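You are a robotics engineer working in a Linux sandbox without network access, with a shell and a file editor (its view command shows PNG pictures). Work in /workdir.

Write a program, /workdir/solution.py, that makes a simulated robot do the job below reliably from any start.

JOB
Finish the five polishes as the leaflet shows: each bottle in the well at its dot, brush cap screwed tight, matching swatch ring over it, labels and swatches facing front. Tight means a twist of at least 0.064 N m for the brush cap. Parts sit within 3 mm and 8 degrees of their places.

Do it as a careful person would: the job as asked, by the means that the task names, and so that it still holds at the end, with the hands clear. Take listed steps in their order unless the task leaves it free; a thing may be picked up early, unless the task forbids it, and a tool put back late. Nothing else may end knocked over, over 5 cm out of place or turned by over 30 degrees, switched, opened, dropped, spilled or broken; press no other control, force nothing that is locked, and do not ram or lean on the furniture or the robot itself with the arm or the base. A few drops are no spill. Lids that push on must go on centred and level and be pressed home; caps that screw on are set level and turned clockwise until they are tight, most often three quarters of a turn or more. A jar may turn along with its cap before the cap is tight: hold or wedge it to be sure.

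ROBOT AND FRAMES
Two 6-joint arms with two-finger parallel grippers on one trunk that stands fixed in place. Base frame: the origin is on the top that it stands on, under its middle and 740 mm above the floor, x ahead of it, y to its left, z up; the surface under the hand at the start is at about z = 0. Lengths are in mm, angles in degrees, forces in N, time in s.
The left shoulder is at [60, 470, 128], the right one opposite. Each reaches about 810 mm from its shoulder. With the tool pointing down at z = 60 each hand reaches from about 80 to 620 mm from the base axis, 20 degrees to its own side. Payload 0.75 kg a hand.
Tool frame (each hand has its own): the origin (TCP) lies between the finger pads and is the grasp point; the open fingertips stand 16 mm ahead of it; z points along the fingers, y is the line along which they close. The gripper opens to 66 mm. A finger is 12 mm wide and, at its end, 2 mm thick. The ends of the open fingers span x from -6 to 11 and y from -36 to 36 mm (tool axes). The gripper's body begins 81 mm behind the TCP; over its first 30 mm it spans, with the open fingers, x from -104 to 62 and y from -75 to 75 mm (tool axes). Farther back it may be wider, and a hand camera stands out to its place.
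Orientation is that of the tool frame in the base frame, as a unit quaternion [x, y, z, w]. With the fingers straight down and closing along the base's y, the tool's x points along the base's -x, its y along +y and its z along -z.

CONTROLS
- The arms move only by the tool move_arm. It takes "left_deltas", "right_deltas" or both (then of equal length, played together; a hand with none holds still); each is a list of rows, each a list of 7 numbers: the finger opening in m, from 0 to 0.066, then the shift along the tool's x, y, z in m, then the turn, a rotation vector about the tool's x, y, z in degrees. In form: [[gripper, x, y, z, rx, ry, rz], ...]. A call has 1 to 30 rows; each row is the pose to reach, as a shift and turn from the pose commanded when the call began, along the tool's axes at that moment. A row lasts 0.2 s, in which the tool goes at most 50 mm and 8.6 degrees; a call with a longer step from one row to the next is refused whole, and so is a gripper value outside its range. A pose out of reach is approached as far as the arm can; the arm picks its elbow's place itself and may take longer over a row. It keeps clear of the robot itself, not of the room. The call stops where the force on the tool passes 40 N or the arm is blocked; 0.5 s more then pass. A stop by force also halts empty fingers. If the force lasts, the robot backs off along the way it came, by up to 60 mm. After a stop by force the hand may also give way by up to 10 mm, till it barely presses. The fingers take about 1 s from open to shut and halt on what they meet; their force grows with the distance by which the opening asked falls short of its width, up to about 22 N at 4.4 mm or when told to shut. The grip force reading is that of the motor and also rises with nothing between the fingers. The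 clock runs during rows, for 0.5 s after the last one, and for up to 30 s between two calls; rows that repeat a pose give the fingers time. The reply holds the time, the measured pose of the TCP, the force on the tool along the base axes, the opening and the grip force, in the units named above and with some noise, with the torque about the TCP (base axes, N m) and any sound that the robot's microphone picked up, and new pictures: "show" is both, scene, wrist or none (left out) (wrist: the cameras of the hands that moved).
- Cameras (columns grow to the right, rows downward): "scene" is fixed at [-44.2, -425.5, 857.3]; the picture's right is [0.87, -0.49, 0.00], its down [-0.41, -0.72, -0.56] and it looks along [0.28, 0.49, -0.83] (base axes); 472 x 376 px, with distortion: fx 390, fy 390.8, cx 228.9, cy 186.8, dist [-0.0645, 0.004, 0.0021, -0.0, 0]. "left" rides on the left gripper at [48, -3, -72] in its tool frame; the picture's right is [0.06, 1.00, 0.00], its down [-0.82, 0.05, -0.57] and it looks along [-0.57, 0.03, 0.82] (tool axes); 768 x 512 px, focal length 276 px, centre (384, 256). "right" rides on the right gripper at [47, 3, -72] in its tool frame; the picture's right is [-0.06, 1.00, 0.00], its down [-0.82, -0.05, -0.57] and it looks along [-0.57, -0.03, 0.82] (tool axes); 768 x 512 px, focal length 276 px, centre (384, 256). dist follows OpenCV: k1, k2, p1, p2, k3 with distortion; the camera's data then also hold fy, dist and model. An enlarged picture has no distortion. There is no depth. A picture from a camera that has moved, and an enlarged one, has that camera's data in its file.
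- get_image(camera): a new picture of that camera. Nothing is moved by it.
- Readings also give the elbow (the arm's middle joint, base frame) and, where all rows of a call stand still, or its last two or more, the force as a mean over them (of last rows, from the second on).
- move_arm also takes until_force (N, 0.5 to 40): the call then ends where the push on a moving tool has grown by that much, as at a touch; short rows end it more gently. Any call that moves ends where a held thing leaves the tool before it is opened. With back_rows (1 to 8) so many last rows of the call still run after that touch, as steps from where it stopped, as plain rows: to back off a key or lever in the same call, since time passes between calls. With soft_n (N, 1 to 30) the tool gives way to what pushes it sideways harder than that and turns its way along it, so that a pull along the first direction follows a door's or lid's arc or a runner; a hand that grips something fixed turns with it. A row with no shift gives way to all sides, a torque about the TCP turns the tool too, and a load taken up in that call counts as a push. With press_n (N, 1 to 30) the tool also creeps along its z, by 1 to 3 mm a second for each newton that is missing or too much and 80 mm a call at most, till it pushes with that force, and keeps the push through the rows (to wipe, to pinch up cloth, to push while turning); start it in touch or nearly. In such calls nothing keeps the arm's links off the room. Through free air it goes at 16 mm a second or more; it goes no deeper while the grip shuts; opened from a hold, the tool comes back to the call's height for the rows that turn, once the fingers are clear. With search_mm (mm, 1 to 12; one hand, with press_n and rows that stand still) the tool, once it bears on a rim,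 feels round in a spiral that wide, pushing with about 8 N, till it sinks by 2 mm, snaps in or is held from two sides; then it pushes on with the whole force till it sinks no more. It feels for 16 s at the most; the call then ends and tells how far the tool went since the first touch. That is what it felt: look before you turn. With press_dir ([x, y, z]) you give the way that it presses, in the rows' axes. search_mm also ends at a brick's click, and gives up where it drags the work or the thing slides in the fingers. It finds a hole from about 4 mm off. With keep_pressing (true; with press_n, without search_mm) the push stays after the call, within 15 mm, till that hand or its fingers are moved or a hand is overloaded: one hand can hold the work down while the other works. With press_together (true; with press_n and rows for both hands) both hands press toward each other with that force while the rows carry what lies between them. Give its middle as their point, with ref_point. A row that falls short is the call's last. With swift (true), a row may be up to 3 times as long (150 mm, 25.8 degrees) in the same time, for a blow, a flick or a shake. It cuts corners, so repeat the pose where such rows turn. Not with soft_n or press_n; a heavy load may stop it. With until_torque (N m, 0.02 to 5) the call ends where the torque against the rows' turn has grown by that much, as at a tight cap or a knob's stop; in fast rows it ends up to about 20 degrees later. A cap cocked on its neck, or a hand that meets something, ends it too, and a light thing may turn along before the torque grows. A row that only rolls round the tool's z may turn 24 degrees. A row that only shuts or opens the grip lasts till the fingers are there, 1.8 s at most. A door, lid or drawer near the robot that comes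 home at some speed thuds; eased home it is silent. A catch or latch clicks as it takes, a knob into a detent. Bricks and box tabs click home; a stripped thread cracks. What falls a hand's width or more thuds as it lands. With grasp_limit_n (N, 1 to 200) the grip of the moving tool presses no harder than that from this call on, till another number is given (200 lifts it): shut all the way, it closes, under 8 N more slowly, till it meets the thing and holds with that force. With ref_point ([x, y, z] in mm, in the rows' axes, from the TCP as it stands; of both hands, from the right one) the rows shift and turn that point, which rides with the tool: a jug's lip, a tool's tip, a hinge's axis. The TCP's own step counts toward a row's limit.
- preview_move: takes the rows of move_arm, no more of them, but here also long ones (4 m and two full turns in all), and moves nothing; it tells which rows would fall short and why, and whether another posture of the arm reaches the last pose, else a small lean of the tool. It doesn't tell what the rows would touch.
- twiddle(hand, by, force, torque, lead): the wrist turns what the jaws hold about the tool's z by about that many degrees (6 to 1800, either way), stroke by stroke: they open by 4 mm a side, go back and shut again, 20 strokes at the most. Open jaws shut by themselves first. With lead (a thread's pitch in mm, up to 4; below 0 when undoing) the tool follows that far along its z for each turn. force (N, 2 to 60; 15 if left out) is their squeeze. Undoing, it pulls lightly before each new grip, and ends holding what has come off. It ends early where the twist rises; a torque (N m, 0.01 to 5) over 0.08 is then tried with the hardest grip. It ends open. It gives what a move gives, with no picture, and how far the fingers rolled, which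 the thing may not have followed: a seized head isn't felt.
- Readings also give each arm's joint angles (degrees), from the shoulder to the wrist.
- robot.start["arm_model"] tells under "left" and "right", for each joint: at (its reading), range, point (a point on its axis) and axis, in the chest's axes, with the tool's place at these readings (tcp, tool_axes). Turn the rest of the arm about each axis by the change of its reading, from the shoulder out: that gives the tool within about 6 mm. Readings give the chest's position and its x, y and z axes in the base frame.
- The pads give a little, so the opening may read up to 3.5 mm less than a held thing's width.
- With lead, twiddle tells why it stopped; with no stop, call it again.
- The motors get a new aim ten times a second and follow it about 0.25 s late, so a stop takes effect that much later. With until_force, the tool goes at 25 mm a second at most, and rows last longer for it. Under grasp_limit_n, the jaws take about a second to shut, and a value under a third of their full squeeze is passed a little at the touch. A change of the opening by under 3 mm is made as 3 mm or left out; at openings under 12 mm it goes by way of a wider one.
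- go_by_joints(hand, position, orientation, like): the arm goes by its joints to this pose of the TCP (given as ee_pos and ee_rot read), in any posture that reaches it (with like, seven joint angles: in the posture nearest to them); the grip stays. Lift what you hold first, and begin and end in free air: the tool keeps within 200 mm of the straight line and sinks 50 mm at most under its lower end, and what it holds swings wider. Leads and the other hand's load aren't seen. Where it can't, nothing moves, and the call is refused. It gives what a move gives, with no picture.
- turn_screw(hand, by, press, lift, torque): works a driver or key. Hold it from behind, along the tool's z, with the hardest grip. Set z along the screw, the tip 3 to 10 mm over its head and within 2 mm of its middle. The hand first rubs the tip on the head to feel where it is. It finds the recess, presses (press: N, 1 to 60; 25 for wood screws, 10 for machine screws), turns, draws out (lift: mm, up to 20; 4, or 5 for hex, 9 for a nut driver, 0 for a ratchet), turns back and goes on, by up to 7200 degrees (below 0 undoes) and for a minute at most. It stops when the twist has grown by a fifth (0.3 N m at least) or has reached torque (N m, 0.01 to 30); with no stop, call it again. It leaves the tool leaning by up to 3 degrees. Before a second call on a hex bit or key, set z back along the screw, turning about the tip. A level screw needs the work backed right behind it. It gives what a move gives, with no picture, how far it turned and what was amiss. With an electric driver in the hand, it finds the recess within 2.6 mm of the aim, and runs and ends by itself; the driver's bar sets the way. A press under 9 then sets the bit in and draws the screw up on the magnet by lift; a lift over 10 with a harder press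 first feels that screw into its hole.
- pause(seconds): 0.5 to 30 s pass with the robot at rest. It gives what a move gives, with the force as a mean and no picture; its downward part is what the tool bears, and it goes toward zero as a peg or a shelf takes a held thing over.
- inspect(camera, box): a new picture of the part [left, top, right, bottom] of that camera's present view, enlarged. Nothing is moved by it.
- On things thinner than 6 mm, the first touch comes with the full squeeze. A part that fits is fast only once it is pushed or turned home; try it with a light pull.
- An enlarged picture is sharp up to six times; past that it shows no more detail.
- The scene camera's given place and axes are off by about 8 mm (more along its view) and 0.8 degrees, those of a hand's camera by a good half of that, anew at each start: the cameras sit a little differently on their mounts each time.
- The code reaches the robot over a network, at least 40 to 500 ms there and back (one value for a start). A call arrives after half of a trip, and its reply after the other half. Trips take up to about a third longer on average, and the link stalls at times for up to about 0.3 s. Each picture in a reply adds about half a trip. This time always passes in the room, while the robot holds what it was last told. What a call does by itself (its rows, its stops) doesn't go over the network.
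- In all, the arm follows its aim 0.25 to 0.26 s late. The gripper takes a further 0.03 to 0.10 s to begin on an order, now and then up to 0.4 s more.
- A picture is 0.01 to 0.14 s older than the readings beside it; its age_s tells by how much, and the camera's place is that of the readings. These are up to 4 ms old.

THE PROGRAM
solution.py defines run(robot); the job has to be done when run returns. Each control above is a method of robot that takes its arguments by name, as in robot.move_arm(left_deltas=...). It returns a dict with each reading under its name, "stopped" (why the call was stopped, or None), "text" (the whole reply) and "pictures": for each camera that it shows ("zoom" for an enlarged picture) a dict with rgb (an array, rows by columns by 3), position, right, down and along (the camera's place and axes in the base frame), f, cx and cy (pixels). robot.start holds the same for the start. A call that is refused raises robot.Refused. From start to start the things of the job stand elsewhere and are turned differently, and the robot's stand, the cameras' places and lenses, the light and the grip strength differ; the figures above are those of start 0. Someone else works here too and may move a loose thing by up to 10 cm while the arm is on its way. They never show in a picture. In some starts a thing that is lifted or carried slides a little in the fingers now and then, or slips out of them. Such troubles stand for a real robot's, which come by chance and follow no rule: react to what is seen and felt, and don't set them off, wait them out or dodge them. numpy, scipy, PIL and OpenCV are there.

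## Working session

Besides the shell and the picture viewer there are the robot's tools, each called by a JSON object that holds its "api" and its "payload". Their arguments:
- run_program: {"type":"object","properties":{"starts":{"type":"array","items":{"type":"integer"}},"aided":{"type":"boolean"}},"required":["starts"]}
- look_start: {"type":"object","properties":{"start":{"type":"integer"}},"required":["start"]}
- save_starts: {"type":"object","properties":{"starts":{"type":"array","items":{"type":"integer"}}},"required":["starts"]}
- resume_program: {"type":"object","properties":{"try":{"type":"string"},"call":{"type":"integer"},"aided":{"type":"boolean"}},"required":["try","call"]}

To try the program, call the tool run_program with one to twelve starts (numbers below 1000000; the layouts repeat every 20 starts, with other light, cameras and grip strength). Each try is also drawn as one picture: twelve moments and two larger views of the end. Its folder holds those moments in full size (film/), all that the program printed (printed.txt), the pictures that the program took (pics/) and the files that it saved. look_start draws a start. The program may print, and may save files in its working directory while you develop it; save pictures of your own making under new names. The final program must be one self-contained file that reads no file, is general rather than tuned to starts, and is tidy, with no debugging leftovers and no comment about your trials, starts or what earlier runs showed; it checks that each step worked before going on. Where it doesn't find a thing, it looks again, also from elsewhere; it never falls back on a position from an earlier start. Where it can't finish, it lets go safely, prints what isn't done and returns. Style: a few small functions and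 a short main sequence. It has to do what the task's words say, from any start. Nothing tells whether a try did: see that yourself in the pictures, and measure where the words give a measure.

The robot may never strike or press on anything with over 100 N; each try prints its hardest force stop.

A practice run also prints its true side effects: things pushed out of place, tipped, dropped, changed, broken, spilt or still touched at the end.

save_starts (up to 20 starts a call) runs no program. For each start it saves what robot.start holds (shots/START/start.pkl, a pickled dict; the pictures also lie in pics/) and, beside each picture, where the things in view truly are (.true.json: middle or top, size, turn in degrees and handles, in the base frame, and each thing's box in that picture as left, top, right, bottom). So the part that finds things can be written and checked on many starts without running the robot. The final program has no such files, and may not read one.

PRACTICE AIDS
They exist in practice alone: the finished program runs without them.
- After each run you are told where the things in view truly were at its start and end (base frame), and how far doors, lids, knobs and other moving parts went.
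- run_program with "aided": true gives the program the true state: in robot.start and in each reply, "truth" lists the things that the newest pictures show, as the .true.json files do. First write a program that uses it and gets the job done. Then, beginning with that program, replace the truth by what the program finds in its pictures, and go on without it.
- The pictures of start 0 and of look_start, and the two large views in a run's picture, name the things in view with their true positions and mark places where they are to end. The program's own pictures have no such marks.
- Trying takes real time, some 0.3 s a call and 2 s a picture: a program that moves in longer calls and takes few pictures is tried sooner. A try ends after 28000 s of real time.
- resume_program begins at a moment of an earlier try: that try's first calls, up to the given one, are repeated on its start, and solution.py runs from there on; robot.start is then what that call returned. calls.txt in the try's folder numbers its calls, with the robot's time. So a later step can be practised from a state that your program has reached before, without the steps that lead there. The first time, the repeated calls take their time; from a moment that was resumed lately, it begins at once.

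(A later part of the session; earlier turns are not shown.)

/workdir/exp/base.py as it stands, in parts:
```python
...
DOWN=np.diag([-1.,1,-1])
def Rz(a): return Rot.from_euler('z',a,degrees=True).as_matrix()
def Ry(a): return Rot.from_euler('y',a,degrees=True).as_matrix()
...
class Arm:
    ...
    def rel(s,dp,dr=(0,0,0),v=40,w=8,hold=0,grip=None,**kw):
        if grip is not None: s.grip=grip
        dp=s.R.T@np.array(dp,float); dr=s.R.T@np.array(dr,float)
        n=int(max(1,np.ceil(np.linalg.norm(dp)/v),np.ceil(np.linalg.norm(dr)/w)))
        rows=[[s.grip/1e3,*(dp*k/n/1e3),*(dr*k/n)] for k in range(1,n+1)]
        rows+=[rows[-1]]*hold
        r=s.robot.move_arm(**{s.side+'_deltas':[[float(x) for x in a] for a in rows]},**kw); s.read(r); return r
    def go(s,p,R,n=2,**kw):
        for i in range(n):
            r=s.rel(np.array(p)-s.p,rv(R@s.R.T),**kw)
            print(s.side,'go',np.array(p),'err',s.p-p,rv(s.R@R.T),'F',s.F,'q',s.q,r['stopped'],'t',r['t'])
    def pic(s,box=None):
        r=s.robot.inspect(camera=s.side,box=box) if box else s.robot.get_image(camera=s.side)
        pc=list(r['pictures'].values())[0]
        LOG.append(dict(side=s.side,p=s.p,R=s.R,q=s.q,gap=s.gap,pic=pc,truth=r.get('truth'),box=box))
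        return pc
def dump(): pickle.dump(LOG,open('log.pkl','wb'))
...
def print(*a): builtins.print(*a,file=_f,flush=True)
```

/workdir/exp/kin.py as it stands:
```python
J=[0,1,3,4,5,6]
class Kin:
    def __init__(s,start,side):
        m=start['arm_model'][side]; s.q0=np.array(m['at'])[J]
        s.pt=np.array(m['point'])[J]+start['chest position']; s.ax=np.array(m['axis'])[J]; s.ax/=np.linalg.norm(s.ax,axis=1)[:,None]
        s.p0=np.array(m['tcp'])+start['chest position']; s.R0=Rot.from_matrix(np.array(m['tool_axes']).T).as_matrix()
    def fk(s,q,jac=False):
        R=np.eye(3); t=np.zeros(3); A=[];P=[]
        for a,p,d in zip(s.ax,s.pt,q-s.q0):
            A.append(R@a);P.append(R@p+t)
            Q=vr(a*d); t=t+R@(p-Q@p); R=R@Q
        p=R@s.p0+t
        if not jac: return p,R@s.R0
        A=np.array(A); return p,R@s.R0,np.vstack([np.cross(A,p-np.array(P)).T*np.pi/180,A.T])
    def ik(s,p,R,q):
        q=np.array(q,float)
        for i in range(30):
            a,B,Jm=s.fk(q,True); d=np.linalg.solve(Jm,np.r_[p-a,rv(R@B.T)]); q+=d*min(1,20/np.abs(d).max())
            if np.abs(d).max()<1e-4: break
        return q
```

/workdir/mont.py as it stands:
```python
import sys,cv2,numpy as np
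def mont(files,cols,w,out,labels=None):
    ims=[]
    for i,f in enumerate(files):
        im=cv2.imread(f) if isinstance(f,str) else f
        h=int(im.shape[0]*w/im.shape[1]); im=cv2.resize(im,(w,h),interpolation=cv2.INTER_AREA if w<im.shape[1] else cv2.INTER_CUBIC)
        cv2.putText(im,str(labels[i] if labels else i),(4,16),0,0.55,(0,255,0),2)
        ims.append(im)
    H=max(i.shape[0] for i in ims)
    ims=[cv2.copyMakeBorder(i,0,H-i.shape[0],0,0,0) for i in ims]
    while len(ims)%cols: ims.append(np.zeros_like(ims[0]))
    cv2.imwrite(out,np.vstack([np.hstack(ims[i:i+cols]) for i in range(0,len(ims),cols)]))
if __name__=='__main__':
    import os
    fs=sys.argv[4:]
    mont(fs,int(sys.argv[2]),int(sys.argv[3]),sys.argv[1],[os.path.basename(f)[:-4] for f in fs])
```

```bash
cd /workdir; ls runs; cat runs/006*/log.txt | cut -c1-700
```

```text
002_start1
003_start2
004_start2
005_start2
005_start5
006_start2
right hand would fall short: row 1 (row 1: joint 5 at its end (1 is at the shoulder); short by 806.0 mm and 0.0 degrees; no clear posture reaches the last pose from here)
t: 1.7
left_ee_pos: [394.8, 470.7, 203.0]
left_ee_rot: [-0.001, 1.0, -0.001, -0.007]
left_force: [3.2, -0.7, 1.7]
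left_torque: [-0.06, 0.17, -0.01]
left_finger_gap: 65.9
left_grip_force: 0.0
left_joint angles: [-0.2, -3.8, 0.0, 99.3, 0.1, 85.4, -0.2]
left_elbow: [98.9, 470.0, 431.1]
right_ee_pos: [337.9, -67.4, 143.0]
right_ee_rot: [-0.003, 1.0, -0.01, -0.007]
right_force: [-8.1, -10.0, -1.3]
right_torque: [-0.22, 0.07, 0.05]
right_finger_gap: 65.9
right_grip_force: 0.1
right_joint angles: [55.4, 28.3, 0.0, 65.7, 0.1, 87.4, 55.0]
right_elbow: [171.2, -310.1, 364.0]
chest position: [-0.1, 0.2, 127.9]
chest axes: [[1.0, 0.0, 0.0], [0.0, 1.0, 0.0], [0.0, 0.0, 1.0]]
cmd [0. 0. 0. 0. 0. 0.] meas [-0.02  0.39  0.71  0.    0.3  -0.37] err [-0.02  0.39  0.71  0.    0.3  -0.37] dp [-1.9 -3.1 -7. ] F [ -7.8 -10.8  -1.8] [-0.26, 0.11, 0.03] 2.5
cmd [ 1.  1. -1.  1.  1.  1.] meas [0.95 1.45 0.03 0.95 0.39 0.77] err [-0.05  0.45  1.03 -0.05 -0.61 -0.23] dp [-10.1   5.5 -12.6] F [ -9. -12.  -4.] [0.19, -0.19, -0.02] 3.3
cmd [ 2.  2. -2.  2.  2.  2.] meas [ 1.98  2.46 -1.23  1.99  1.83  1.66] err [-0.02  0.46  0.77 -0.01 -0.17 -0.34] dp [-20.6  12.3 -14.5] F [ -8.3 -11.4  -3.6] [0.17, -0.23, -0.01] 4.1
cmd [ 3.  3. -3.  3.  3.  3.] meas [ 3.06  3.55 -2.39  2.54  2.81  3.21] err [ 0.06  0.55  0.61 -0.46 -0.19  0.21] dp [-29.6  19.1 -17.8] F [ -9.3 -12.8  -2.3] [0.13, -0.2, 0.0] 4.9
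cmd [ 4.  4. -4.  4.  4.  4.] meas [ 3.87  4.45 -3.37  3.85  3.88  3.77] err [-0.13  0.45  0.63 -0.15 -0.12 -0.23] dp [-39.4  25.  -20.2] F [ -7.9 -12.8  -2.2] [0.09, -0.18, 0.0] 5.7
cmd [ 3.75  3.75 -3.75  3.75  3.75  3.75] meas [ 3.83  4.6  -3.73  3.8   4.19  3.86] err [0.08 0.85 0.02 0.05 0.44 0.11] dp [-38.8  25.  -19.6] F [-6.6 -9.1 -2.5] [0.15, -0.18, -0.05] 6.5
cmd [ 3.5  3.5 -3.5  3.5  3.5  3.5] meas [ 3.74  4.52 -3.59  3.58  4.02  3.66] err [ 0.24  1.02 -0.09  0.08  0.52  0.16] dp [-37.5  24.3 -19.7] F [0.6 0.6 0.5] [-0.15, 0.2, -0.03] 7.3
cmd [ 3.25  3.25 -3.25  3.25  3.25  3.25] meas [ 3.25  4.47 -3.49  3.25  3.82  3.29] err [ 0.    1.22 -0.24  0.    0.57  0.04] dp [-32.7  21.9 -19.9] F [2.2 4.3 1.2] [-0.18, 0.22, 0.0] 8.2
cmd [ 3.  3. -3.  3.  3.  3.] meas [ 3.18  4.52 -2.8   3.09  3.12  3.18] err [0.18 1.52 0.2  0.09 0.12 0.18] dp [-31.8  21.1 -24. ] F [ 7.3 14.8  1.6] [-0.26, 0.13, 0.03] 9.0
cmd [ 2.5  2.5 -2.5  2.5  2.5  2.5] meas [ 2.61  4.46 -2.25  2.44  2.55  2.72] err [ 0.11  1.96  0.25 -0.06  0.05  0.22] dp [-25.7  17.2 -26.4] F [10.3 17.8  0.2] [-0.18, 0.22, -0.01] 9.8
cmd [ 2.  2. -2.  2.  2.  2.] meas [ 2.25  4.21 -2.23  1.99  2.39  2.39] err [ 0.25  2.21 -0.23 -0.01  0.39  0.39] dp [-21.5  15.2 -24.5] F [10.1 17.7  1.6] [-0.18, 0.27, -0.02] 10.6
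cmd [ 1.5  1.5 -1.5  1.5  1.5  1.5] meas [ 1.72  3.47 -1.17  1.65  1.49  1.86] err [ 0.22  1.97  0.33  0.15 -0.01  0.36] dp [-17.2  11.3 -23.6] F [10.8 16.5  1.8] [-0.18, 0.2, -0.04] 11.4
cmd [ 1.  1. -1.  1.  1.  1.] meas [ 0.97  3.07 -0.9   1.44  1.26  1.12] err [-0.03  2.07  0.1   0.44  0.26  0.12] dp [-11.3   7.2 -21.6] F [10.6 16.5  1.2] [-0.18, 0.26, 0.01] 12.2
cmd [0. 0. 0. 0. 0. 0.] meas [-0.04  2.16 -0.23  0.25  0.33 -0.17] err [-0.04  2.16 -0.23  0.25  0.33 -0.17] dp [ -0.3   0.5 -17.4] F [10.2 16.5  3. ] [-0.18, 0.23, -0.03] 13.0
cmd [-1. -1.  1. -1. -1. -1.] meas [-0.9   1.37  0.51 -1.07 -0.38 -0.82] err [ 0.1   2.37 -0.49 -0.07  0.62  0.18] dp [  9.2  -6.8 -14.4] F [11.1 15.6  1.3] [-0.09, 0.23, -0.05] 13.9
cmd [-2. -2.  2. -2. -2. -2.] meas [-1.89  0.19  1.81 -1.86 -1.8  -1.74] err [ 0.11  2.19 -0.19  0.14  0.2   0.26] dp [ 18.1 -13.8 -11. ] F [11.6 15.2  2.4] [-0.16, 0.27, -0.02] 14.7
cmd [-3. -3.  3. -3. -3. -3.] meas [-2.88 -0.78  2.49 -2.96 -2.38 -2.97] err [ 0.12  2.22 -0.51  0.04  0.62  0.03] dp [ 27.3 -22.   -6. ] F [ 9.9 15.3  1.7] [-0.1, 0.25, -0.02] 15.5
cmd [-3.25 -3.25  3.25 -3.25 -3.25 -3.25] meas [-3.12 -0.9   2.74 -2.96 -2.53 -3.32] err [ 0.13  2.35 -0.51  0.29  0.72 -0.07] dp [ 28.6 -23.7  -6.3] F [11.5 14.3  1.6] [-0.14, 0.24, -0.03] 16.3
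cmd [-3.5 -3.5  3.5 -3.5 -3.5 -3.5] meas [-3.5  -1.42  3.3  -3.03 -3.24 -3.68] err [-0.    2.08 -0.2   0.47  0.26 -0.18] dp [ 31.4 -25.8  -4.8] F [10.1 15.   2.1] [-0.16, 0.31, -0.06] 17.1
cmd [-3.75 -3.75  3.75 -3.75 -3.75 -3.75] meas [-3.74 -1.92  4.06 -3.37 -3.62 -3.86] err [ 0.01  1.83  0.31  0.38  0.13 -0.11] dp [ 32.8 -29.2  -4.4] F [12.3 15.7  2.5] [-0.16, 0.26, -0.03] 17.9
cmd [-4. -4.  4. -4. -4. -4.] meas [-3.82 -2.12  4.28 -3.64 -3.87 -3.91] err [0.18 1.88 0.28 0.36 0.13 0.09] dp [ 34.  -30.3  -3.8] F [10.7 14.7  1.3] [-0.14, 0.26, -0.05] 18.6
cmd [-3.75 -3.75  3.75 -3.75 -3.75 -3.75] meas [-3.9  -2.14  4.34 -3.64 -3.92 -3.99] err [-0.15  1.61  0.59  0.11 -0.17 -0.24] dp [ 34.5 -30.8  -4. ] F [ 7.8 10.3 -0.3] [0.02, 0.04, -0.01] 19.4
cmd [-3.5 -3.5  3.5 -3.5 -3.5 -3.5] meas [-3.67 -2.16  4.25 -3.45 -3.49 -3.79] err [-0.17  1.34  0.75  0.05  0.01 -0.29] dp [ 31.7 -30.   -3.4] F [-1.8 -2.3 -5. ] [0.17, -0.27, 0.02] 20.2
cmd [-3.25 -3.25  3.25 -3.25 -3.25 -3.25] meas [-3.37 -2.15  4.   -3.38 -3.32 -3.5 ] err [-0.12  1.1   0.75 -0.13 -0.07 -0.25] dp [ 29.8 -27.9  -2.2] F [-4.2 -4.2 -5.7] [0.13, -0.24, 0.01] 21.0
cmd [-3. -3.  3. -3. -3. -3.] meas [-2.95 -2.21  3.86 -3.41 -3.25 -3.09] err [ 0.05  0.79  0.86 -0.41 -0.25 -0.09] dp [ 27.3 -25.5  -0.9] F [-5.4 -7.5 -4.2] [0.06, -0.14, 0.03] 21.8
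cmd [-2.5 -2.5  2.5 -2.5 -2.5 -2.5] meas [-2.63 -1.92  2.86 -2.66 -2.38 -2.77] err [-0.13  0.58  0.36 -0.16  0.12 -0.27] dp [ 23.7 -21.5   1.7] F [ -7.7 -11.   -2.9] [0.17, -0.21, 0.04] 22.6
cmd [-2. -2.  2. -2. -2. -2.] meas [-2.14 -1.54  2.48 -2.05 -2.03 -2.21] err [-0.14  0.46  0.48 -0.05 -0.03 -0.21] dp [ 18.9 -17.3   0.4] F [ -8.6 -11.5  -3.7] [0.15, -0.23, 0.04] 23.4
cmd [-1.5 -1.5  1.5 -1.5 -1.5 -1.5] meas [-1.42 -1.06  2.09 -1.89 -1.55 -1.75] err [ 0.08  0.44  0.59 -0.39 -0.05 -0.25] dp [ 13.6 -13.3  -1.7] F [ -8.8 -12.1  -3.5] [0.21, -0.22, 0.02] 24.2
cmd [-1. -1.  1. -1. -1. -1.] meas [-1.08 -0.9   2.03 -1.3  -1.49 -0.99] err [-0.08  0.1   1.03 -0.3  -0.49  0.01] dp [  9.6 -10.3  -2.8] F [-4.8 -6.  -0.4] [-0.06, -0.12, 0.01] 25.0
cmd [0. 0. 0. 0. 0. 0.] meas [ 0.08  0.49  0.54 -0.33 -0.14 -0.01] err [ 0.08  0.49  0.54 -0.33 -0.14 -0.01] dp [-0.4 -1.4 -7. ] F [ -8.9 -12.6  -3.9] [0.17, -0.26, 0.05] 25.8
dither
cmd [ 0.13 -0.13  0.64  0.1  -0.54  0.36] meas [ 0.32  0.51  0.61 -0.26 -0.32  0.34] err [ 0.2   0.64 -0.03 -0.37  0.22 -0.02] dp [-2.1  0.2 -7.5] F [-4.  -5.5  1.7] [-0.16, -0.03, 0.04] 26.7
cmd [ 0.13 -0.13  0.64  0.1  -0.54  0.36] meas [ 0.18  1.26  0.95 -0.09 -0.47  0.19] err [ 0.05  1.4   0.31 -0.19  0.07 -0.17] dp [ -2.   -0.7 -15.8] F [3.9 6.2 0.4] [-0.13, 0.09, 0.01] 29.9
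cmd [ 1.3   0.95 -0.7  -1.27 -0.62  0.04] meas [ 1.27  1.4  -0.17 -0.99 -0.38  0.08] err [-0.03  0.45  0.54  0.27  0.24  0.03] dp [ -4.9   6.2 -11.2] F [ -8.3 -12.   -2.9] [0.21, -0.02, -0.02] 30.7
cmd [ 1.3   0.95 -0.7  -1.27 -0.62  0.04] meas [ 1.1   2.15 -0.64 -1.41 -0.25 -0.07] err [-0.21  1.2   0.06 -0.14  0.38 -0.11] dp [ -1.6   5.8 -15.2] F [ 0.8 -0.5 -0.3] [-0.03, 0.13, 0.0] 33.9
cmd [-2.33 -0.22 -1.25 -0.73 -0.54 -0.32] meas [-2.49  2.23 -0.79 -0.77 -0.58 -0.38] err [-0.17  2.45  0.45 -0.04 -0.04 -0.06] dp [ 22.9  -9.7 -15.2] F [ 3.6  2.8 -4.5] [-0.01, -0.08, 0.01] 34.7
cmd [-2.33 -0.22 -1.25 -0.73 -0.54 -0.32] meas [-2.41  1.   -0.61 -0.76 -0.51 -0.3 ] err [-0.09  1.22  0.63 -0.03  0.03  0.01] dp [ 21.6 -10.2  -5.4] F [ 1.4  2.6 -1.7] [-0.08, 0.21, -0.02] 37.9
cmd [ 0.41  1.04 -0.13  1.37 -0.67  0.35] meas [ 0.61  1.06  0.19  1.11 -0.64  0.3 ] err [ 0.19  0.02  0.32 -0.26  0.03 -0.05] dp [ -6.5   6.6 -10.1] F [-0.2 -0.5  3.6] [-0.14, -0.04, 0.02] 38.7
cmd [ 0.41  1.04 -0.13  1.37 -0.67  0.35] meas [ 0.56  1.8   0.29  1.26 -0.68  0.35] err [ 0.15  0.76  0.42 -0.1  -0.02  0.  ] dp [ -6.7   6.6 -17. ] F [-1.1 -0.4  0.9] [-0.1, 0.19, -0.03] 41.9
cmd [ 0.9   0.09 -0.74 -0.92 -0.46  0.22] meas [ 0.66  1.9  -0.02 -0.71 -0.42  0.37] err [-0.24  1.81  0.72  0.21  0.03  0.15] dp [ -1.5   3.5 -16.3] F [ 3.   2.8 -3.5] [0.06, 0.12, 0.0] 42.7
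cmd [ 0.9   0.09 -0.74 -0.92 -0.46  0.22] meas [ 0.83  1.46 -0.32 -0.96 -0.54  0.21] err [-0.07  1.36  0.43 -0.04 -0.08 -0.01] dp [ -1.2   5.1 -10.9] F [ 2.1  3.3 -0.5] [-0.25, 0.08, -0.03] 45.9
cmd [-1.01 -0.21 -0.16  0.54  0.21  0.36] meas [-1.08  1.41  0.27  0.22 -0.39  0.16] err [-0.07  1.62  0.42 -0.32 -0.61 -0.19] dp [  7.4  -4.3 -13.5] F [ 8.6 11.5  1.1] [0.17, -0.19, 0.03] 46.7
cmd [-1.01 -0.21 -0.16  0.54  0.21  0.36] meas [-1.11  1.25  0.2   0.4   0.38  0.12] err [-0.1   1.46  0.36 -0.14  0.16 -0.23] dp [  5.7  -6.1 -11.7] F [-0.2 -0.3 -2.6] [-0.01, 0.17, -0.01] 49.9
cmd [-0.65 -0.13  0.78  1.49 -1.26  1.51] meas [-0.78  1.25  0.26  1.14 -0.74  1.43] err [-0.13  1.38 -0.52 -0.35  0.52 -0.08] dp [  3.4   0.  -12.1] F [5.6 7.4 2.9] [-0.28, 0.08, 0.07] 50.7
cmd [-0.65 -0.13  0.78  1.49 -1.26  1.51] meas [-0.65  1.24  1.25  1.55 -1.3   1.62] err [ 0.    1.37  0.47  0.06 -0.04  0.11] dp [  0.2  -0.1 -17.1] F [ 0.6  1.1 -3.5] [0.14, -0.21, 0.02] 53.9
cmd [ 1.35  0.78  0.26 -0.31  1.46  1.96] meas [1.26 1.28 0.48 0.07 1.7  1.72] err [-0.08  0.5   0.22  0.38  0.24 -0.24] dp [-13.3   0.  -13.2] F [ -8.  -11.2  -4. ] [0.26, -0.02, -0.03] 54.7
cmd [ 1.35  0.78  0.26 -0.31  1.46  1.96] meas [ 1.25  2.13  0.64 -0.33  1.53  1.84] err [-0.1   1.34  0.37 -0.02  0.07 -0.12] dp [-12.   -0.8 -21.2] F [ 3.7  4.9 -1.1] [-0.04, -0.08, 0.05] 57.9
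dither slow
cmd [ 1.8   1.32  0.36 -1.21 -0.    0.66] meas [ 1.58  2.11  0.57 -1.01  0.09  0.74] err [-0.22  0.79  0.22  0.2   0.09  0.08] dp [ -9.5   3.9 -21. ] F [4.7 5.3 3. ] [-0.17, 0.25, -0.05] 58.7
cmd [ 1.8   1.32  0.36 -1.21 -0.    0.66] meas [ 1.56  2.83  0.92 -1.28 -0.19  0.29] err [-0.24  1.52  0.56 -0.07 -0.19 -0.37] dp [ -8.8   2.9 -29. ] F [ 0.9 -1.3 -4.6] [0.19, -0.23, 0.02] 64.5
cmd [-1.29  0.4   0.43  0.7  -1.18 -0.66] meas [-1.36  2.66  0.87  0.34 -1.05 -0.36] err [-0.08  2.27  0.44 -0.36  0.14  0.3 ] dp [  9.   -5.6 -27.5] F [ 6.6  9.6 -1.9] [-0.31, 0.06, -0.01] 65.5
cmd [-1.29  0.4   0.43  0.7  -1.18 -0.66] meas [-1.41  1.23  1.61  0.76 -1.73 -1.02] err [-0.12  0.84  1.18  0.06 -0.55 -0.36] dp [  7.8  -5.4 -19. ] F [-4.  -4.6 -3.9] [0.17, -0.26, 0.01] 71.3
cmd [-0.44 -1.17  1.74 -0.5   0.33 -0.26] meas [-0.49  0.71  2.4  -0.23 -0.19 -0.47] err [-0.05  1.88  0.66  0.26 -0.52 -0.21] dp [ -0.8  -9.8 -18.4] F [ 9.1 13.  -1.1] [0.27, -0.09, 0.01] 72.3
cmd [-0.44 -1.17  1.74 -0.5   0.33 -0.26] meas [-0.43 -0.19  2.43 -0.4   0.13 -0.29] err [ 0.01  0.98  0.69  0.09 -0.2  -0.03] dp [ -1.5 -11.  -10.9] F [-6.3 -9.3 -4.1] [0.27, -0.07, -0.04] 78.1
cmd [ 1.58  1.32  0.63 -2.2   0.05  0.68] meas [ 1.67  1.58  1.66 -2.   -0.02  0.68] err [ 0.08  0.26  1.03  0.21 -0.07 -0.01] dp [ -9.4  -0.9 -21.9] F [ -7.6 -11.5  -1.5] [-0.18, 0.2, -0.01] 78.9
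cmd [ 1.58  1.32  0.63 -2.2   0.05  0.68] meas [ 1.79  2.85  0.68 -2.15  0.13  0.7 ] err [0.21 1.53 0.05 0.06 0.08 0.02] dp [ -8.    2.2 -27.8] F [4.  7.9 0.1] [0.11, 0.06, -0.01] 84.7
cmd [ 1.   -0.62  1.82 -1.32 -0.66  0.94] meas [ 1.08  1.33  2.23 -1.44 -0.79  0.75] err [ 0.08  1.94  0.41 -0.12 -0.13 -0.19] dp [ -6.7  -2.3 -22.8] F [ 8.7 14.1  0.6] [-0.18, 0.02, -0.01] 85.7
cmd [ 1.   -0.62  1.82 -1.32 -0.66  0.94] meas [ 0.96  0.25  2.78 -1.41 -0.94  0.73] err [-0.05  0.87  0.96 -0.09 -0.28 -0.2 ] dp [ -6.9  -4.3 -16.5] F [-1.5 -3.2 -3. ] [0.05, -0.1, 0.03] 91.5
cmd [ 0.05  2.    0.19 -0.63 -0.38 -1.09] meas [ 0.24  2.18  1.04 -0.99 -0.42 -0.94] err [ 0.19  0.18  0.85 -0.35 -0.04  0.15] dp [ -0.1  -2.6 -24.1] F [ -8.3 -12.7  -3.4] [0.16, -0.26, -0.01] 92.3
cmd [ 0.05  2.    0.19 -0.63 -0.38 -1.09] meas [ 0.09  3.05  0.81 -0.53 -0.73 -1.12] err [ 0.04  1.05  0.62  0.11 -0.35 -0.03] dp [  0.7  -0.8 -30.5] F [-2.6 -2.4 -2.1] [0.23, -0.02, -0.01] 98.1
one-sided
```

```bash
cd /workdir; cat > exp/e3.py <<'E'
def run(robot):
    L,R=Arm(robot,'left'),Arm(robot,'right')
    def zoom(A,P,w):
        pc=A.pic()
        c=np.array([pc['right'],pc['down'],pc['along']])@(np.array(P)-pc['position']); u=c[:2]/c[2]*pc['f']+[384,256]
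        A.pic([int(u[0]-w/2),int(u[1]-w/3),int(u[0]+w/2),int(u[1]+w/3)])
    # rack from several sides
    for p,Q in [([350,30,130],DOWN),([330,90,110],Rz(50)@DOWN),([330,0,110],Rz(-40)@Ry(15)@DOWN),([300,39,90],Rz(7)@Ry(-20)@DOWN)]:
        R.go(p,Q,2); R.pic()
    R.pic([284,130,484,263])
    R.go([330,-200,160],DOWN,1); R.go([330,-260,160],DOWN,2); R.pic()
    R.go([261,-260,80],Rz(70)@DOWN,2); zoom(R,[261,-260,19],150)
    R.go([261,-168,100],Rz(-70)@DOWN,2); zoom(R,[261,-168,19],150)
    R.go([330,-168,120],DOWN,2)
    R.go([330,-168,100],DOWN,2); zoom(R,[330,-168,50],200)
    R.go([330,-168,68],DOWN,3); R.pic()
    print(R.rel((0,0,0),grip=0,hold=1)['text']); R.pic()
    R.go([330,-168,140],DOWN,2); R.pic(); R.pic([284,130,484,263])
    L.go([320,360,170],DOWN,2); L.pic()
    L.go([278,303,100],DOWN,2); zoom(L,[278,303,30],200)
    L.go([230,303,100],Ry(-30)@DOWN,2); zoom(L,[278,303,30],200)
    # side view of the held cap from the left hand
    R.go([300,-60,130],DOWN,2)
    L.go([300,130,160],Rz(-90)@DOWN,2)
    L.go([300,60,130],Rz(-90)@Ry(-50)@DOWN,2); zoom(L,[300,-60,105],150)
    dump()
E
cat exp/base.py exp/kin.py exp/e3.py > solution.py
```

```text
(no output)
```

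{"api": "run_program", "payload": {"starts": [5], "aided": true}}

```text
start 5: the program ran to its end; ended at 53 s after 60 calls; force stops 0; side effects: house red cap is still touched; picture: runs/007_start5/film.png
truly, at the start (base frame, mm): house color rack middle [300.0, 39.0, 11.0], turned -83.0 degrees; house polish bottle middle [271.0, 439.0, 30.0], turned -81.0 degrees; house polish bottle middle [272.0, 371.0, 30.0], turned -95.0 degrees; house polish bottle middle [278.0, 303.0, 30.0], turned -84.0 degrees; house polish bottle middle [343.0, 409.0, 30.0], turned -92.0 degrees; house polish bottle middle [342.0, 350.0, 30.0], turned 108.0 degrees; swatch ring middle [261.0, -168.0, 19.0], turned -90.0 degrees; swatch ring middle [261.0, -214.0, 19.0], turned -90.0 degrees; swatch ring middle [261.0, -260.0, 19.0], turned -90.0 degrees; swatch ring middle [261.0, -306.0, 19.0], turned -90.0 degrees; swatch ring middle [261.0, -352.0, 19.0], turned -90.0 degrees; brush cap middle [330.0, -168.0, 41.0], turned -90.0 degrees; brush cap middle [330.0, -214.0, 41.0], turned -90.0 degrees; brush cap middle [330.0, -260.0, 41.0], turned -90.0 degrees; brush cap middle [330.0, -306.0, 41.0], turned -90.0 degrees; brush cap middle [330.0, -352.0, 41.0], turned -90.0 degrees
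truly, at the end (base frame, mm): house color rack middle [300.0, 39.0, 11.0], turned -83.0 degrees; house polish bottle middle [272.0, 371.0, 30.0], turned -95.0 degrees; house polish bottle middle [278.0, 303.0, 30.0], turned -84.0 degrees; house polish bottle middle [343.0, 409.0, 30.0], turned -92.0 degrees; swatch ring middle [260.0, -173.0, 19.0], turned -90.0 degrees; swatch ring middle [260.0, -219.0, 19.0], turned -90.0 degrees; swatch ring middle [260.0, -265.0, 19.0], turned -90.0 degrees; swatch ring middle [260.0, -311.0, 19.0], turned -90.0 degrees; swatch ring middle [260.0, -357.0, 19.0], turned -90.0 degrees; brush cap middle [302.0, -64.0, 106.0], turned -88.0 degrees; brush cap middle [327.0, -222.0, 41.0], turned -90.0 degrees; brush cap middle [329.0, -265.0, 41.0], turned -90.0 degrees; brush cap middle [329.0, -311.0, 41.0], turned -90.0 degrees; brush cap middle [329.0, -357.0, 41.0], turned -90.0 degrees; brush board middle [294.0, -266.0, 19.0], turned -90.0 degrees; polish set leaflet middle [534.0, 55.0, 133.0], turned -98.0 degrees
```

```bash
cd /workdir; cat runs/007*/log.txt | cut -c1-200 | grep -v "^left_\|^chest" | tail -48;  python3 mont.py view/a.png 4 500 $(ls runs/007*/pics/*.png | grep -v 000_)
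```

```text
right go [350  30 130] err [  0.4 -12.1   0. ] [-1.03  0.    0.11] F [-4.8 -9.1  0.8] q [ 59.4  57.4   0.   15.1  -0.5 108.4  59.1] None t 3.1
right go [350  30 130] err [  1.3 -10.7   2.4] [-0.46 -0.34  0.  ] F [-0.1  0.5  1.2] q [ 59.4  58.7   0.   12.   -0.5 109.6  59.2] None t 3.9
right go [330  90 110] err [ 20.9 -70.7  21.6] [ -0.44  -0.46 -48.97] F [-0.6 -1.4  2.2] q [ 59.5  58.4   0.   12.8  -0.5 109.2  58.3] None t 4.8
right go [330  90 110] err [ 20.5 -69.   20.5] [ -0.17  -0.47 -47.25] F [ 0.  -0.1  1.5] q [ 59.6  59.    0.   11.9  -0.5 109.3  56.6] None t 5.6
right go [330   0 110] err [ -1.6   0.2 -13.7] [-1.19  0.45  0.55] F [13.7 19.2  0.9] q [54.9 40.6  0.  54.6 14.8 85.  93.2] None t 7.6
right go [330   0 110] err [-0.7 -0.2 -1.2] [ 0.17 -0.03  0.11] F [ 9.6 13.2 -1.2] q [54.7 39.1  0.  55.  15.1 84.8 93.3] None t 8.4
right go [300  39  90] err [-0.2  0.2  0.7] [ 0.03  0.04 -0.59] F [ 6.1 18.9 -0.7] q [ 71.   38.7   0.   60.1 -18.7  73.2  68.7] None t 10.8
right go [300  39  90] err [ 0.6 -0.1  1. ] [-0.27 -0.09 -0.18] F [ 2.2  6.9 -2.9] q [ 71.   38.7   0.   60.2 -19.   73.2  68.4] None t 11.6
right go [ 330 -200  160] err [2.5 3.  2.3] [ 1.15 -0.34  0.23] F [9.1 8.6 0.2] q [44.8  5.5  0.  95.9  0.5 77.6 44.4] None t 13.9
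right go [ 330 -260  160] err [-1.5 -1.7  1.7] [0.23 0.46 0.23] F [9.3 6.2 3.1] q [ 37.5  -2.1   0.  105.3   0.5  77.1  37.1] None t 14.9
right go [ 330 -260  160] err [-0.8 -3.3  1.5] [-0.11  0.11 -0.34] F [1.6 0.9 1. ] q [ 37.5  -2.2   0.  105.5   0.   76.9  37.8] None t 15.7
right go [ 261 -260   80] err [ 3.6  1.9 -0.8] [ 0.04 -0.25 -0.36] F [ 6.8  6.5 -0.4] q [ 46.1  -4.5   0.  125.1  -0.2  59.2 -23.5] None t 18.2
right go [ 261 -260   80] err [ 1.  -0.1 -0.8] [ 0.29 -0.22  0.05] F [ 5.6  4.9 -2.2] q [ 46.1  -5.1   0.  125.8   0.   59.  -24. ] None t 19.2
right go [ 261 -168  100] err [-3.2 -4.   1.8] [-0.1  -0.35  0.62] F [-4.6 -7.8 -2.8] q [ 56.6   4.4   0.  109.3  -0.3  66.1 126.1] None t 23.7
right go [ 261 -168  100] err [-2.   1.   0.5] [ 0.09 -0.07  0.36] F [-5.1 -8.7 -1.7] q [ 56.7   5.4   0.  108.4   0.   66.1 126.3] None t 24.5
right go [ 330 -168  120] err [-0.5  1.5 -0.5] [-0.23  0.46 -0.46] F [-7.8 -8.  -3.3] q [48.3 12.1  0.  95.3  0.3 73.1 48.6] None t 27.2
right go [ 330 -168  120] err [ 1.4  0.9 -0.7] [0.   0.34 0.11] F [2.4 2.4 2.5] q [48.  12.1  0.  95.3  0.3 72.8 47.7] None t 28.0
right go [ 330 -168  100] err [1.9 0.1 5. ] [ 0.46 -0.46  0.11] F [1.4 1.6 4.8] q [48.  12.4  0.  97.8  0.  69.1 47.8] None t 28.8
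right go [ 330 -168  100] err [0.6 0.3 0.1] [ 0.34 -0.34 -0.34] F [2.  0.4 4.1] q [48.2 12.7  0.  98.3 -0.1 68.5 48.6] None t 29.6
right go [ 330 -168   68] err [-1.   1.5 -0.2] [ 0.    0.   -0.11] F [2.1 2.4 6.3] q [ 48.4  15.4   0.  101.1   0.   63.5  48.5] None t 30.7
right go [ 330 -168   68] err [-1.   2.  -0.6] [ 0.11 -0.23  0.23] F [4.  6.  7.6] q [ 48.5  15.4   0.  101.2   0.   63.3  48.2] None t 31.5
right go [ 330 -168   68] err [-1.2  1.9 -0.7] [ 0.11 -0.11  0.69] F [2.3 4.7 5. ] q [ 48.5  15.4   0.  101.2   0.   63.3  47.8] None t 32.3
t: 34.2
right_ee_pos: [330.4, -170.1, 66.8]
right_ee_rot: [-0.002, 1.0, -0.003, -0.003]
right_force: [-1.1, -2.1, 0.8]
right_mean force: [-0.77, 0.16, 2.29]
right_torque: [0.23, -0.23, 0.0]
right_finger_gap: 16.6
right_grip_force: 20.8
right_joint angles: [47.9, 15.4, 0.0, 101.4, 0.1, 63.6, 47.7]
right_elbow: [152.1, -368.0, 400.9]
right joints allow a turn about the tool's z of: [120.0, -220.0]
right go [ 330 -168  140] err [  0.3  -2.4 -13.3] [-1.26  1.15 -0.34] F [ 0.4  0.3 -6.6] q [47.9 12.1  0.  93.9  0.  75.8 48.3] None t 35.4
right go [ 330 -168  140] err [-0.6 -0.9  0.8] [-0.23  0.11 -0.23] F [ 0.5 -0.2 -5.8] q [48.2 10.6  0.  93.2  0.  76.5 48.3] None t 36.2
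left go [320 360 170] err [ 0.7  1.  -0.5] [ 0.46  0.   -0.11] F [ 0.3 -0.5  3.3] q [ 23.  -13.1   0.  115.4  -0.5  77.8  22.9] None t 38.4
left go [320 360 170] err [ 1.2  0.4 -0.5] [ 0.34 -0.34  0.  ] F [ 5.4 -2.8  4.4] q [ 23.1 -13.1   0.  115.5  -0.4  77.5  23.1] None t 39.2
left go [278 303 100] err [1.4 0.3 5.6] [ 0.   -0.46  0.  ] F [ 1.1 -0.1  5. ] q [ 37.4 -10.6   0.  126.   -0.3  64.3  37.4] None t 40.6
left go [278 303 100] err [-0.3  0.  -0.7] [-0.23 -0.23  0.11] F [ 1.8 -0.2  6.3] q [ 37.4 -10.2   0.  126.9   0.1  63.   37.4] None t 41.4
left go [230 303 100] err [-1.4 -2.2 -2.3] [ 0.14  1.15 -0.08] F [ 4.  -7.2 -1.3] q [ 67.  -25.3   0.  145.8 -34.1  52.8  86.4] None t 43.0
left go [230 303 100] err [-0.2  1.1 -0.7] [-0.06 -0.49  0.22] F [ 4.  -8.2 -0.6] q [ 67.6 -26.1   0.  146.6 -36.1  52.9  88.5] None t 43.9
right go [300 -60 130] err [-3.9  1.5 10.5] [ 0.92 -1.15  0.57] F [ -6.2 -12.   -4.2] q [60.4 23.1  0.  74.7 -0.6 80.9 59.8] None t 45.3
right go [300 -60 130] err [ 2.  -0.9  2.2] [ 0.   -0.34  0.  ] F [-2.3 -3.6  1.6] q [59.5 24.4  0.  74.2 -0.3 81.2 59.5] None t 46.1
left go [300 130 160] err [-2.1  3.4 -1.6] [0.49 0.16 0.32] F [-7.5 10.1 -3.5] q [ 54.9  11.6   0.   88.4  -0.3  80.5 -34.8] None t 49.1
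left go [300 130 160] err [-0.6 -1.  -0.8] [ 0.41 -0.08 -0.16] F [-7.2 10.8 -3. ] q [ 55.1  12.2   0.   87.3  -0.3  80.8 -35. ] None t 50.1
left go [300  60 130] err [-0.6 -3.7  5.6] [-0.3  -0.55 -0.99] F [ 1.7 -1.2  4.4] q [ 47.2   7.3   0.  113.7  63.8  36.  -90.5] None t 52.1
left go [300  60 130] err [ 0.3  1.1 -0.9] [-0.59  0.15 -0.07] F [ 2.7 -1.6  3.8] q [ 46.7   7.4   0.  115.3  66.5  35.4 -92.8] None t 52.9
```

View /workdir/view/a.png

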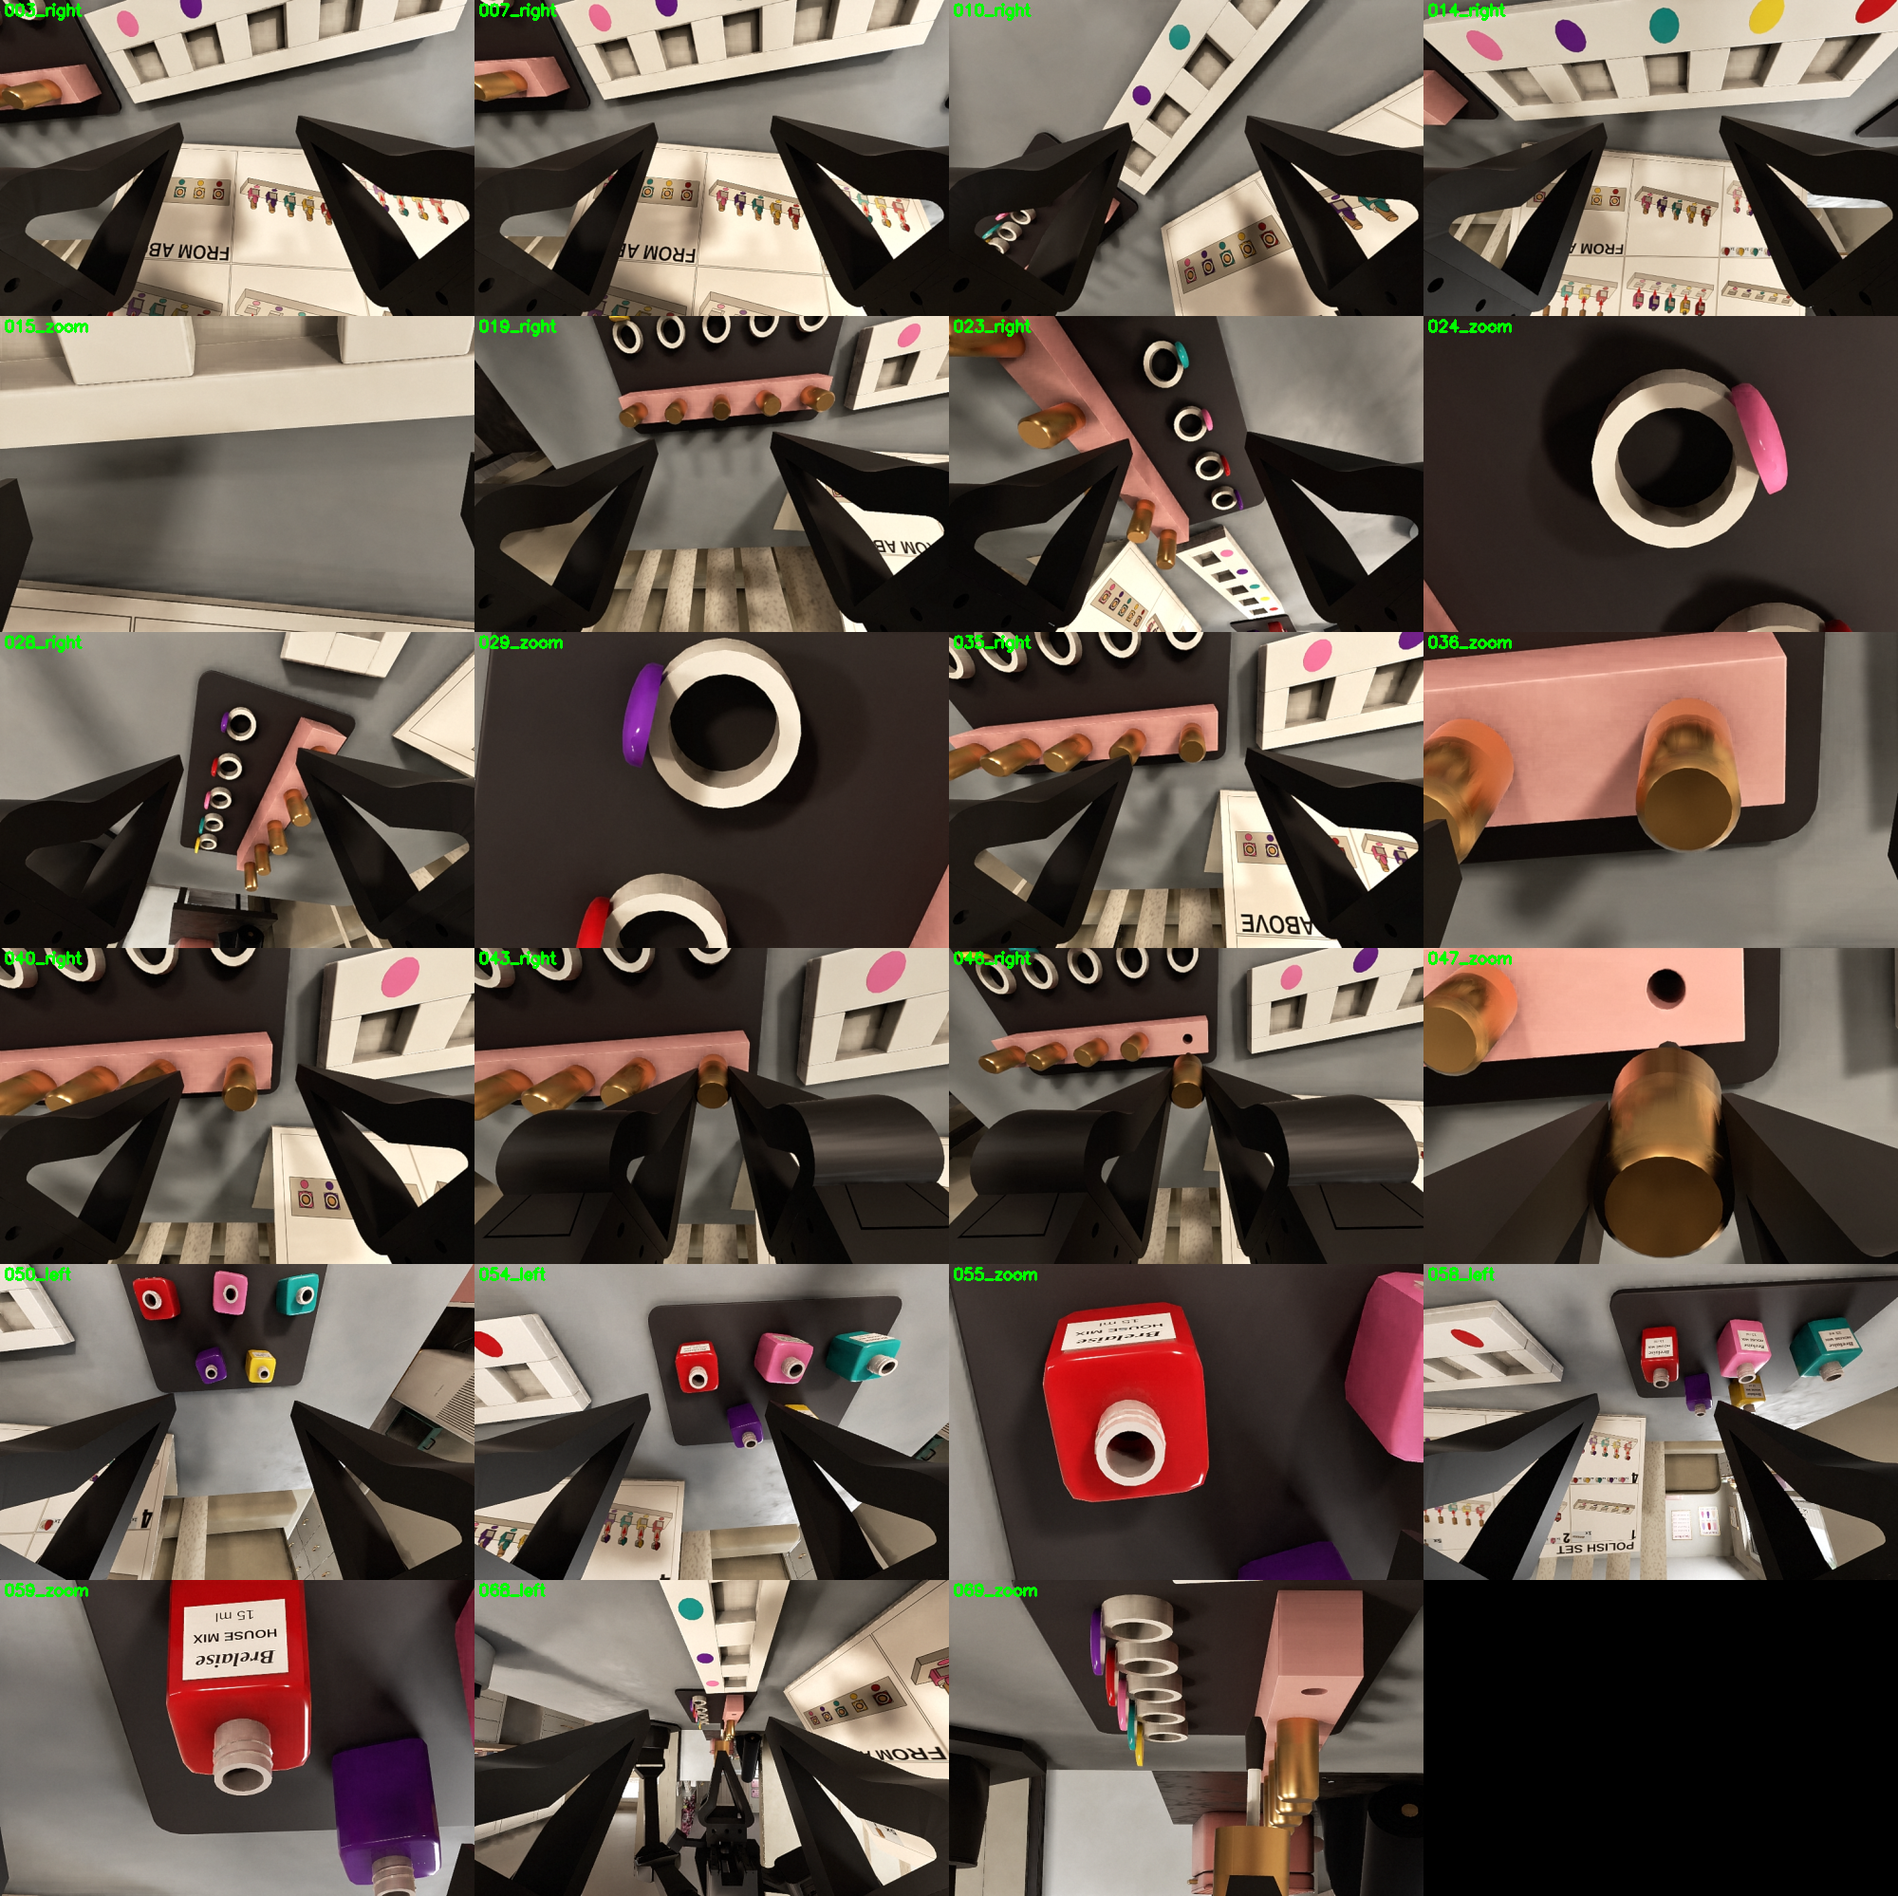

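```bash
cd /workdir; cat > truth.py <<'E'
import json,numpy as np
def things(s):
    T={}
    for c in ['scene','left','right']:
        for t in json.load(open(f'/workdir/shots/{s%20}/pics/000_{c}.true.json'))['things']:
            T[(t['name'],tuple(t['centre']))]=t
    return list(T.values())
if __name__=='__main__':
    for s in range(20):
        r=[t for t in things(s) if 'rack' in t['name']][0]
        a=np.radians(r['yaw']); u=np.array([np.cos(a),np.sin(a)]); v=np.array([-u[1],u[0]])
        W=np.array([np.array(r['centre'][:2])+u*58*k+v*9 for k in range(-2,3)]); W=W[np.argsort(-W[:,1])]
        print(s,r['centre'],r['yaw'],'L',np.linalg.norm(W-[60,470],axis=1).round(),'R',np.linalg.norm(W-[60,-470],axis=1).round())
E
python3 truth.py
cat > exp/e4.py <<'E'
def run(robot):
    L,R=Arm(robot,'left'),Arm(robot,'right')
    T=robot.start['truth']
    rack=[t for t in T if 'rack' in t['name']][0]; c=np.array(rack['centre'])
    mid=lambda n: np.mean([t['centre'] for t in T if n in t['name']],0)
    b=mid('bottle'); g=(mid('ring')+mid('cap'))/2
    L.go([250,330,200],DOWN,1); R.go([250,-330,200],DOWN,1)
    for A,s in ((L,1),(R,-1)):
        x=c[0]; y=s*max(s*c[1]+40,70)
        for p,Q in [([x-20,y,170],DOWN),([x-30,y,90],DOWN),([x-50,y,130],Rz(-s*70)@DOWN),([x-50,y+s*20,130],Rz(s*40)@DOWN),([x-50,y-s*60,130],Rz(-s*60)@Ry(-25)@DOWN),([x-60,y,150],Rz(-s*150)@DOWN),([x-60,y,150],Ry(-20)@DOWN)]:
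            A.go(p,Q,1); A.pic()
        m=b if s>0 else g
        for p,Q in [([m[0],m[1],190],DOWN),([m[0]-20,m[1],120],Rz(-s*90)@DOWN),([m[0]-20,m[1],130],Rz(-s*178)@DOWN),([m[0],m[1],130],DOWN)]:
            A.go(p,Q,1); A.pic()
    R.go([200,-110,130],DOWN,2)
    L.go([200,130,160],Rz(-90)@DOWN,1)
    L.go([200,70,200],Rz(-90)@Ry(-55)@DOWN,1); L.pic()
    R.go([200,-110,130],Rz(90)@DOWN,1); L.pic()
    R.go([200,-110,130],Rz(170)@DOWN,1); L.pic()
    dump()
E
cat exp/base.py exp/kin.py exp/e4.py > solution.py
```

```text
0 [358.0, 57.0, 11.0] 100.0 L [403. 453. 505. 559. 613.] R [694. 646. 600. 556. 515.]
1 [311.0, 48.0, 11.0] -93.0 L [406. 450. 496. 545. 595.] R [687. 633. 579. 527. 475.]
2 [340.0, -64.0, 11.0] -91.0 L [509. 558. 607. 658. 711.] R [597. 547. 498. 452. 408.]
3 [284.0, 47.0, 11.0] -79.0 L [373. 427. 481. 537. 593.] R [667. 617. 569. 522. 478.]
4 [226.0, 19.0, 11.0] 87.0 L [372. 424. 477. 531. 586.] R [627. 570. 514. 458. 403.]
5 [300.0, 39.0, 11.0] -83.0 L [393. 444. 497. 551. 605.] R [668. 617. 568. 520. 475.]
6 [367.0, 47.0, 11.0] 95.0 L [422. 469. 518. 569. 621.] R [694. 644. 596. 550. 505.]
7 [400.0, 6.0, 11.0] 85.0 L [487. 527. 569. 615. 662.] R [684. 631. 580. 531. 483.]
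8 [285.0, 40.0, 11.0] -96.0 L [400. 444. 490. 539. 590.] R [671. 615. 560. 506. 452.]
9 [336.0, 67.0, 11.0] -94.0 L [411. 451. 494. 540. 589.] R [715. 661. 607. 555. 504.]
10 [313.0, 59.0, 11.0] -72.0 L [374. 429. 485. 541. 598.] R [681. 635. 593. 553. 516.]
11 [273.0, 50.0, 11.0] -96.0 L [385. 429. 476. 525. 576.] R [676. 620. 565. 509. 455.]
12 [328.0, -14.0, 11.0] -82.0 L [451. 503. 557. 611. 666.] R [629. 581. 535. 491. 451.]
13 [336.0, 41.0, 11.0] -88.0 L [420. 466. 515. 565. 617.] R [687. 636. 585. 537. 490.]
14 [373.0, -57.0, 11.0] -87.0 L [518. 567. 617. 669. 721.] R [616. 569. 524. 482. 443.]
15 [322.0, 63.0, 11.0] -75.0 L [379. 432. 487. 542. 598.] R [691. 644. 600. 558. 519.]
16 [324.0, -60.0, 11.0] 90.0 L [486. 536. 588. 641. 695.] R [585. 533. 483. 435. 389.]
17 [352.0, -22.0, 11.0] -91.0 L [483. 529. 577. 627. 678.] R [640. 589. 540. 492. 447.]
18 [296.0, 63.0, 11.0] -98.0 L [393. 433. 476. 522. 571.] R [697. 641. 585. 530. 476.]
19 [339.0, 62.0, 11.0] -104.0 L [434. 465. 501. 541. 584.] R [716. 659. 603. 547. 491.]
```

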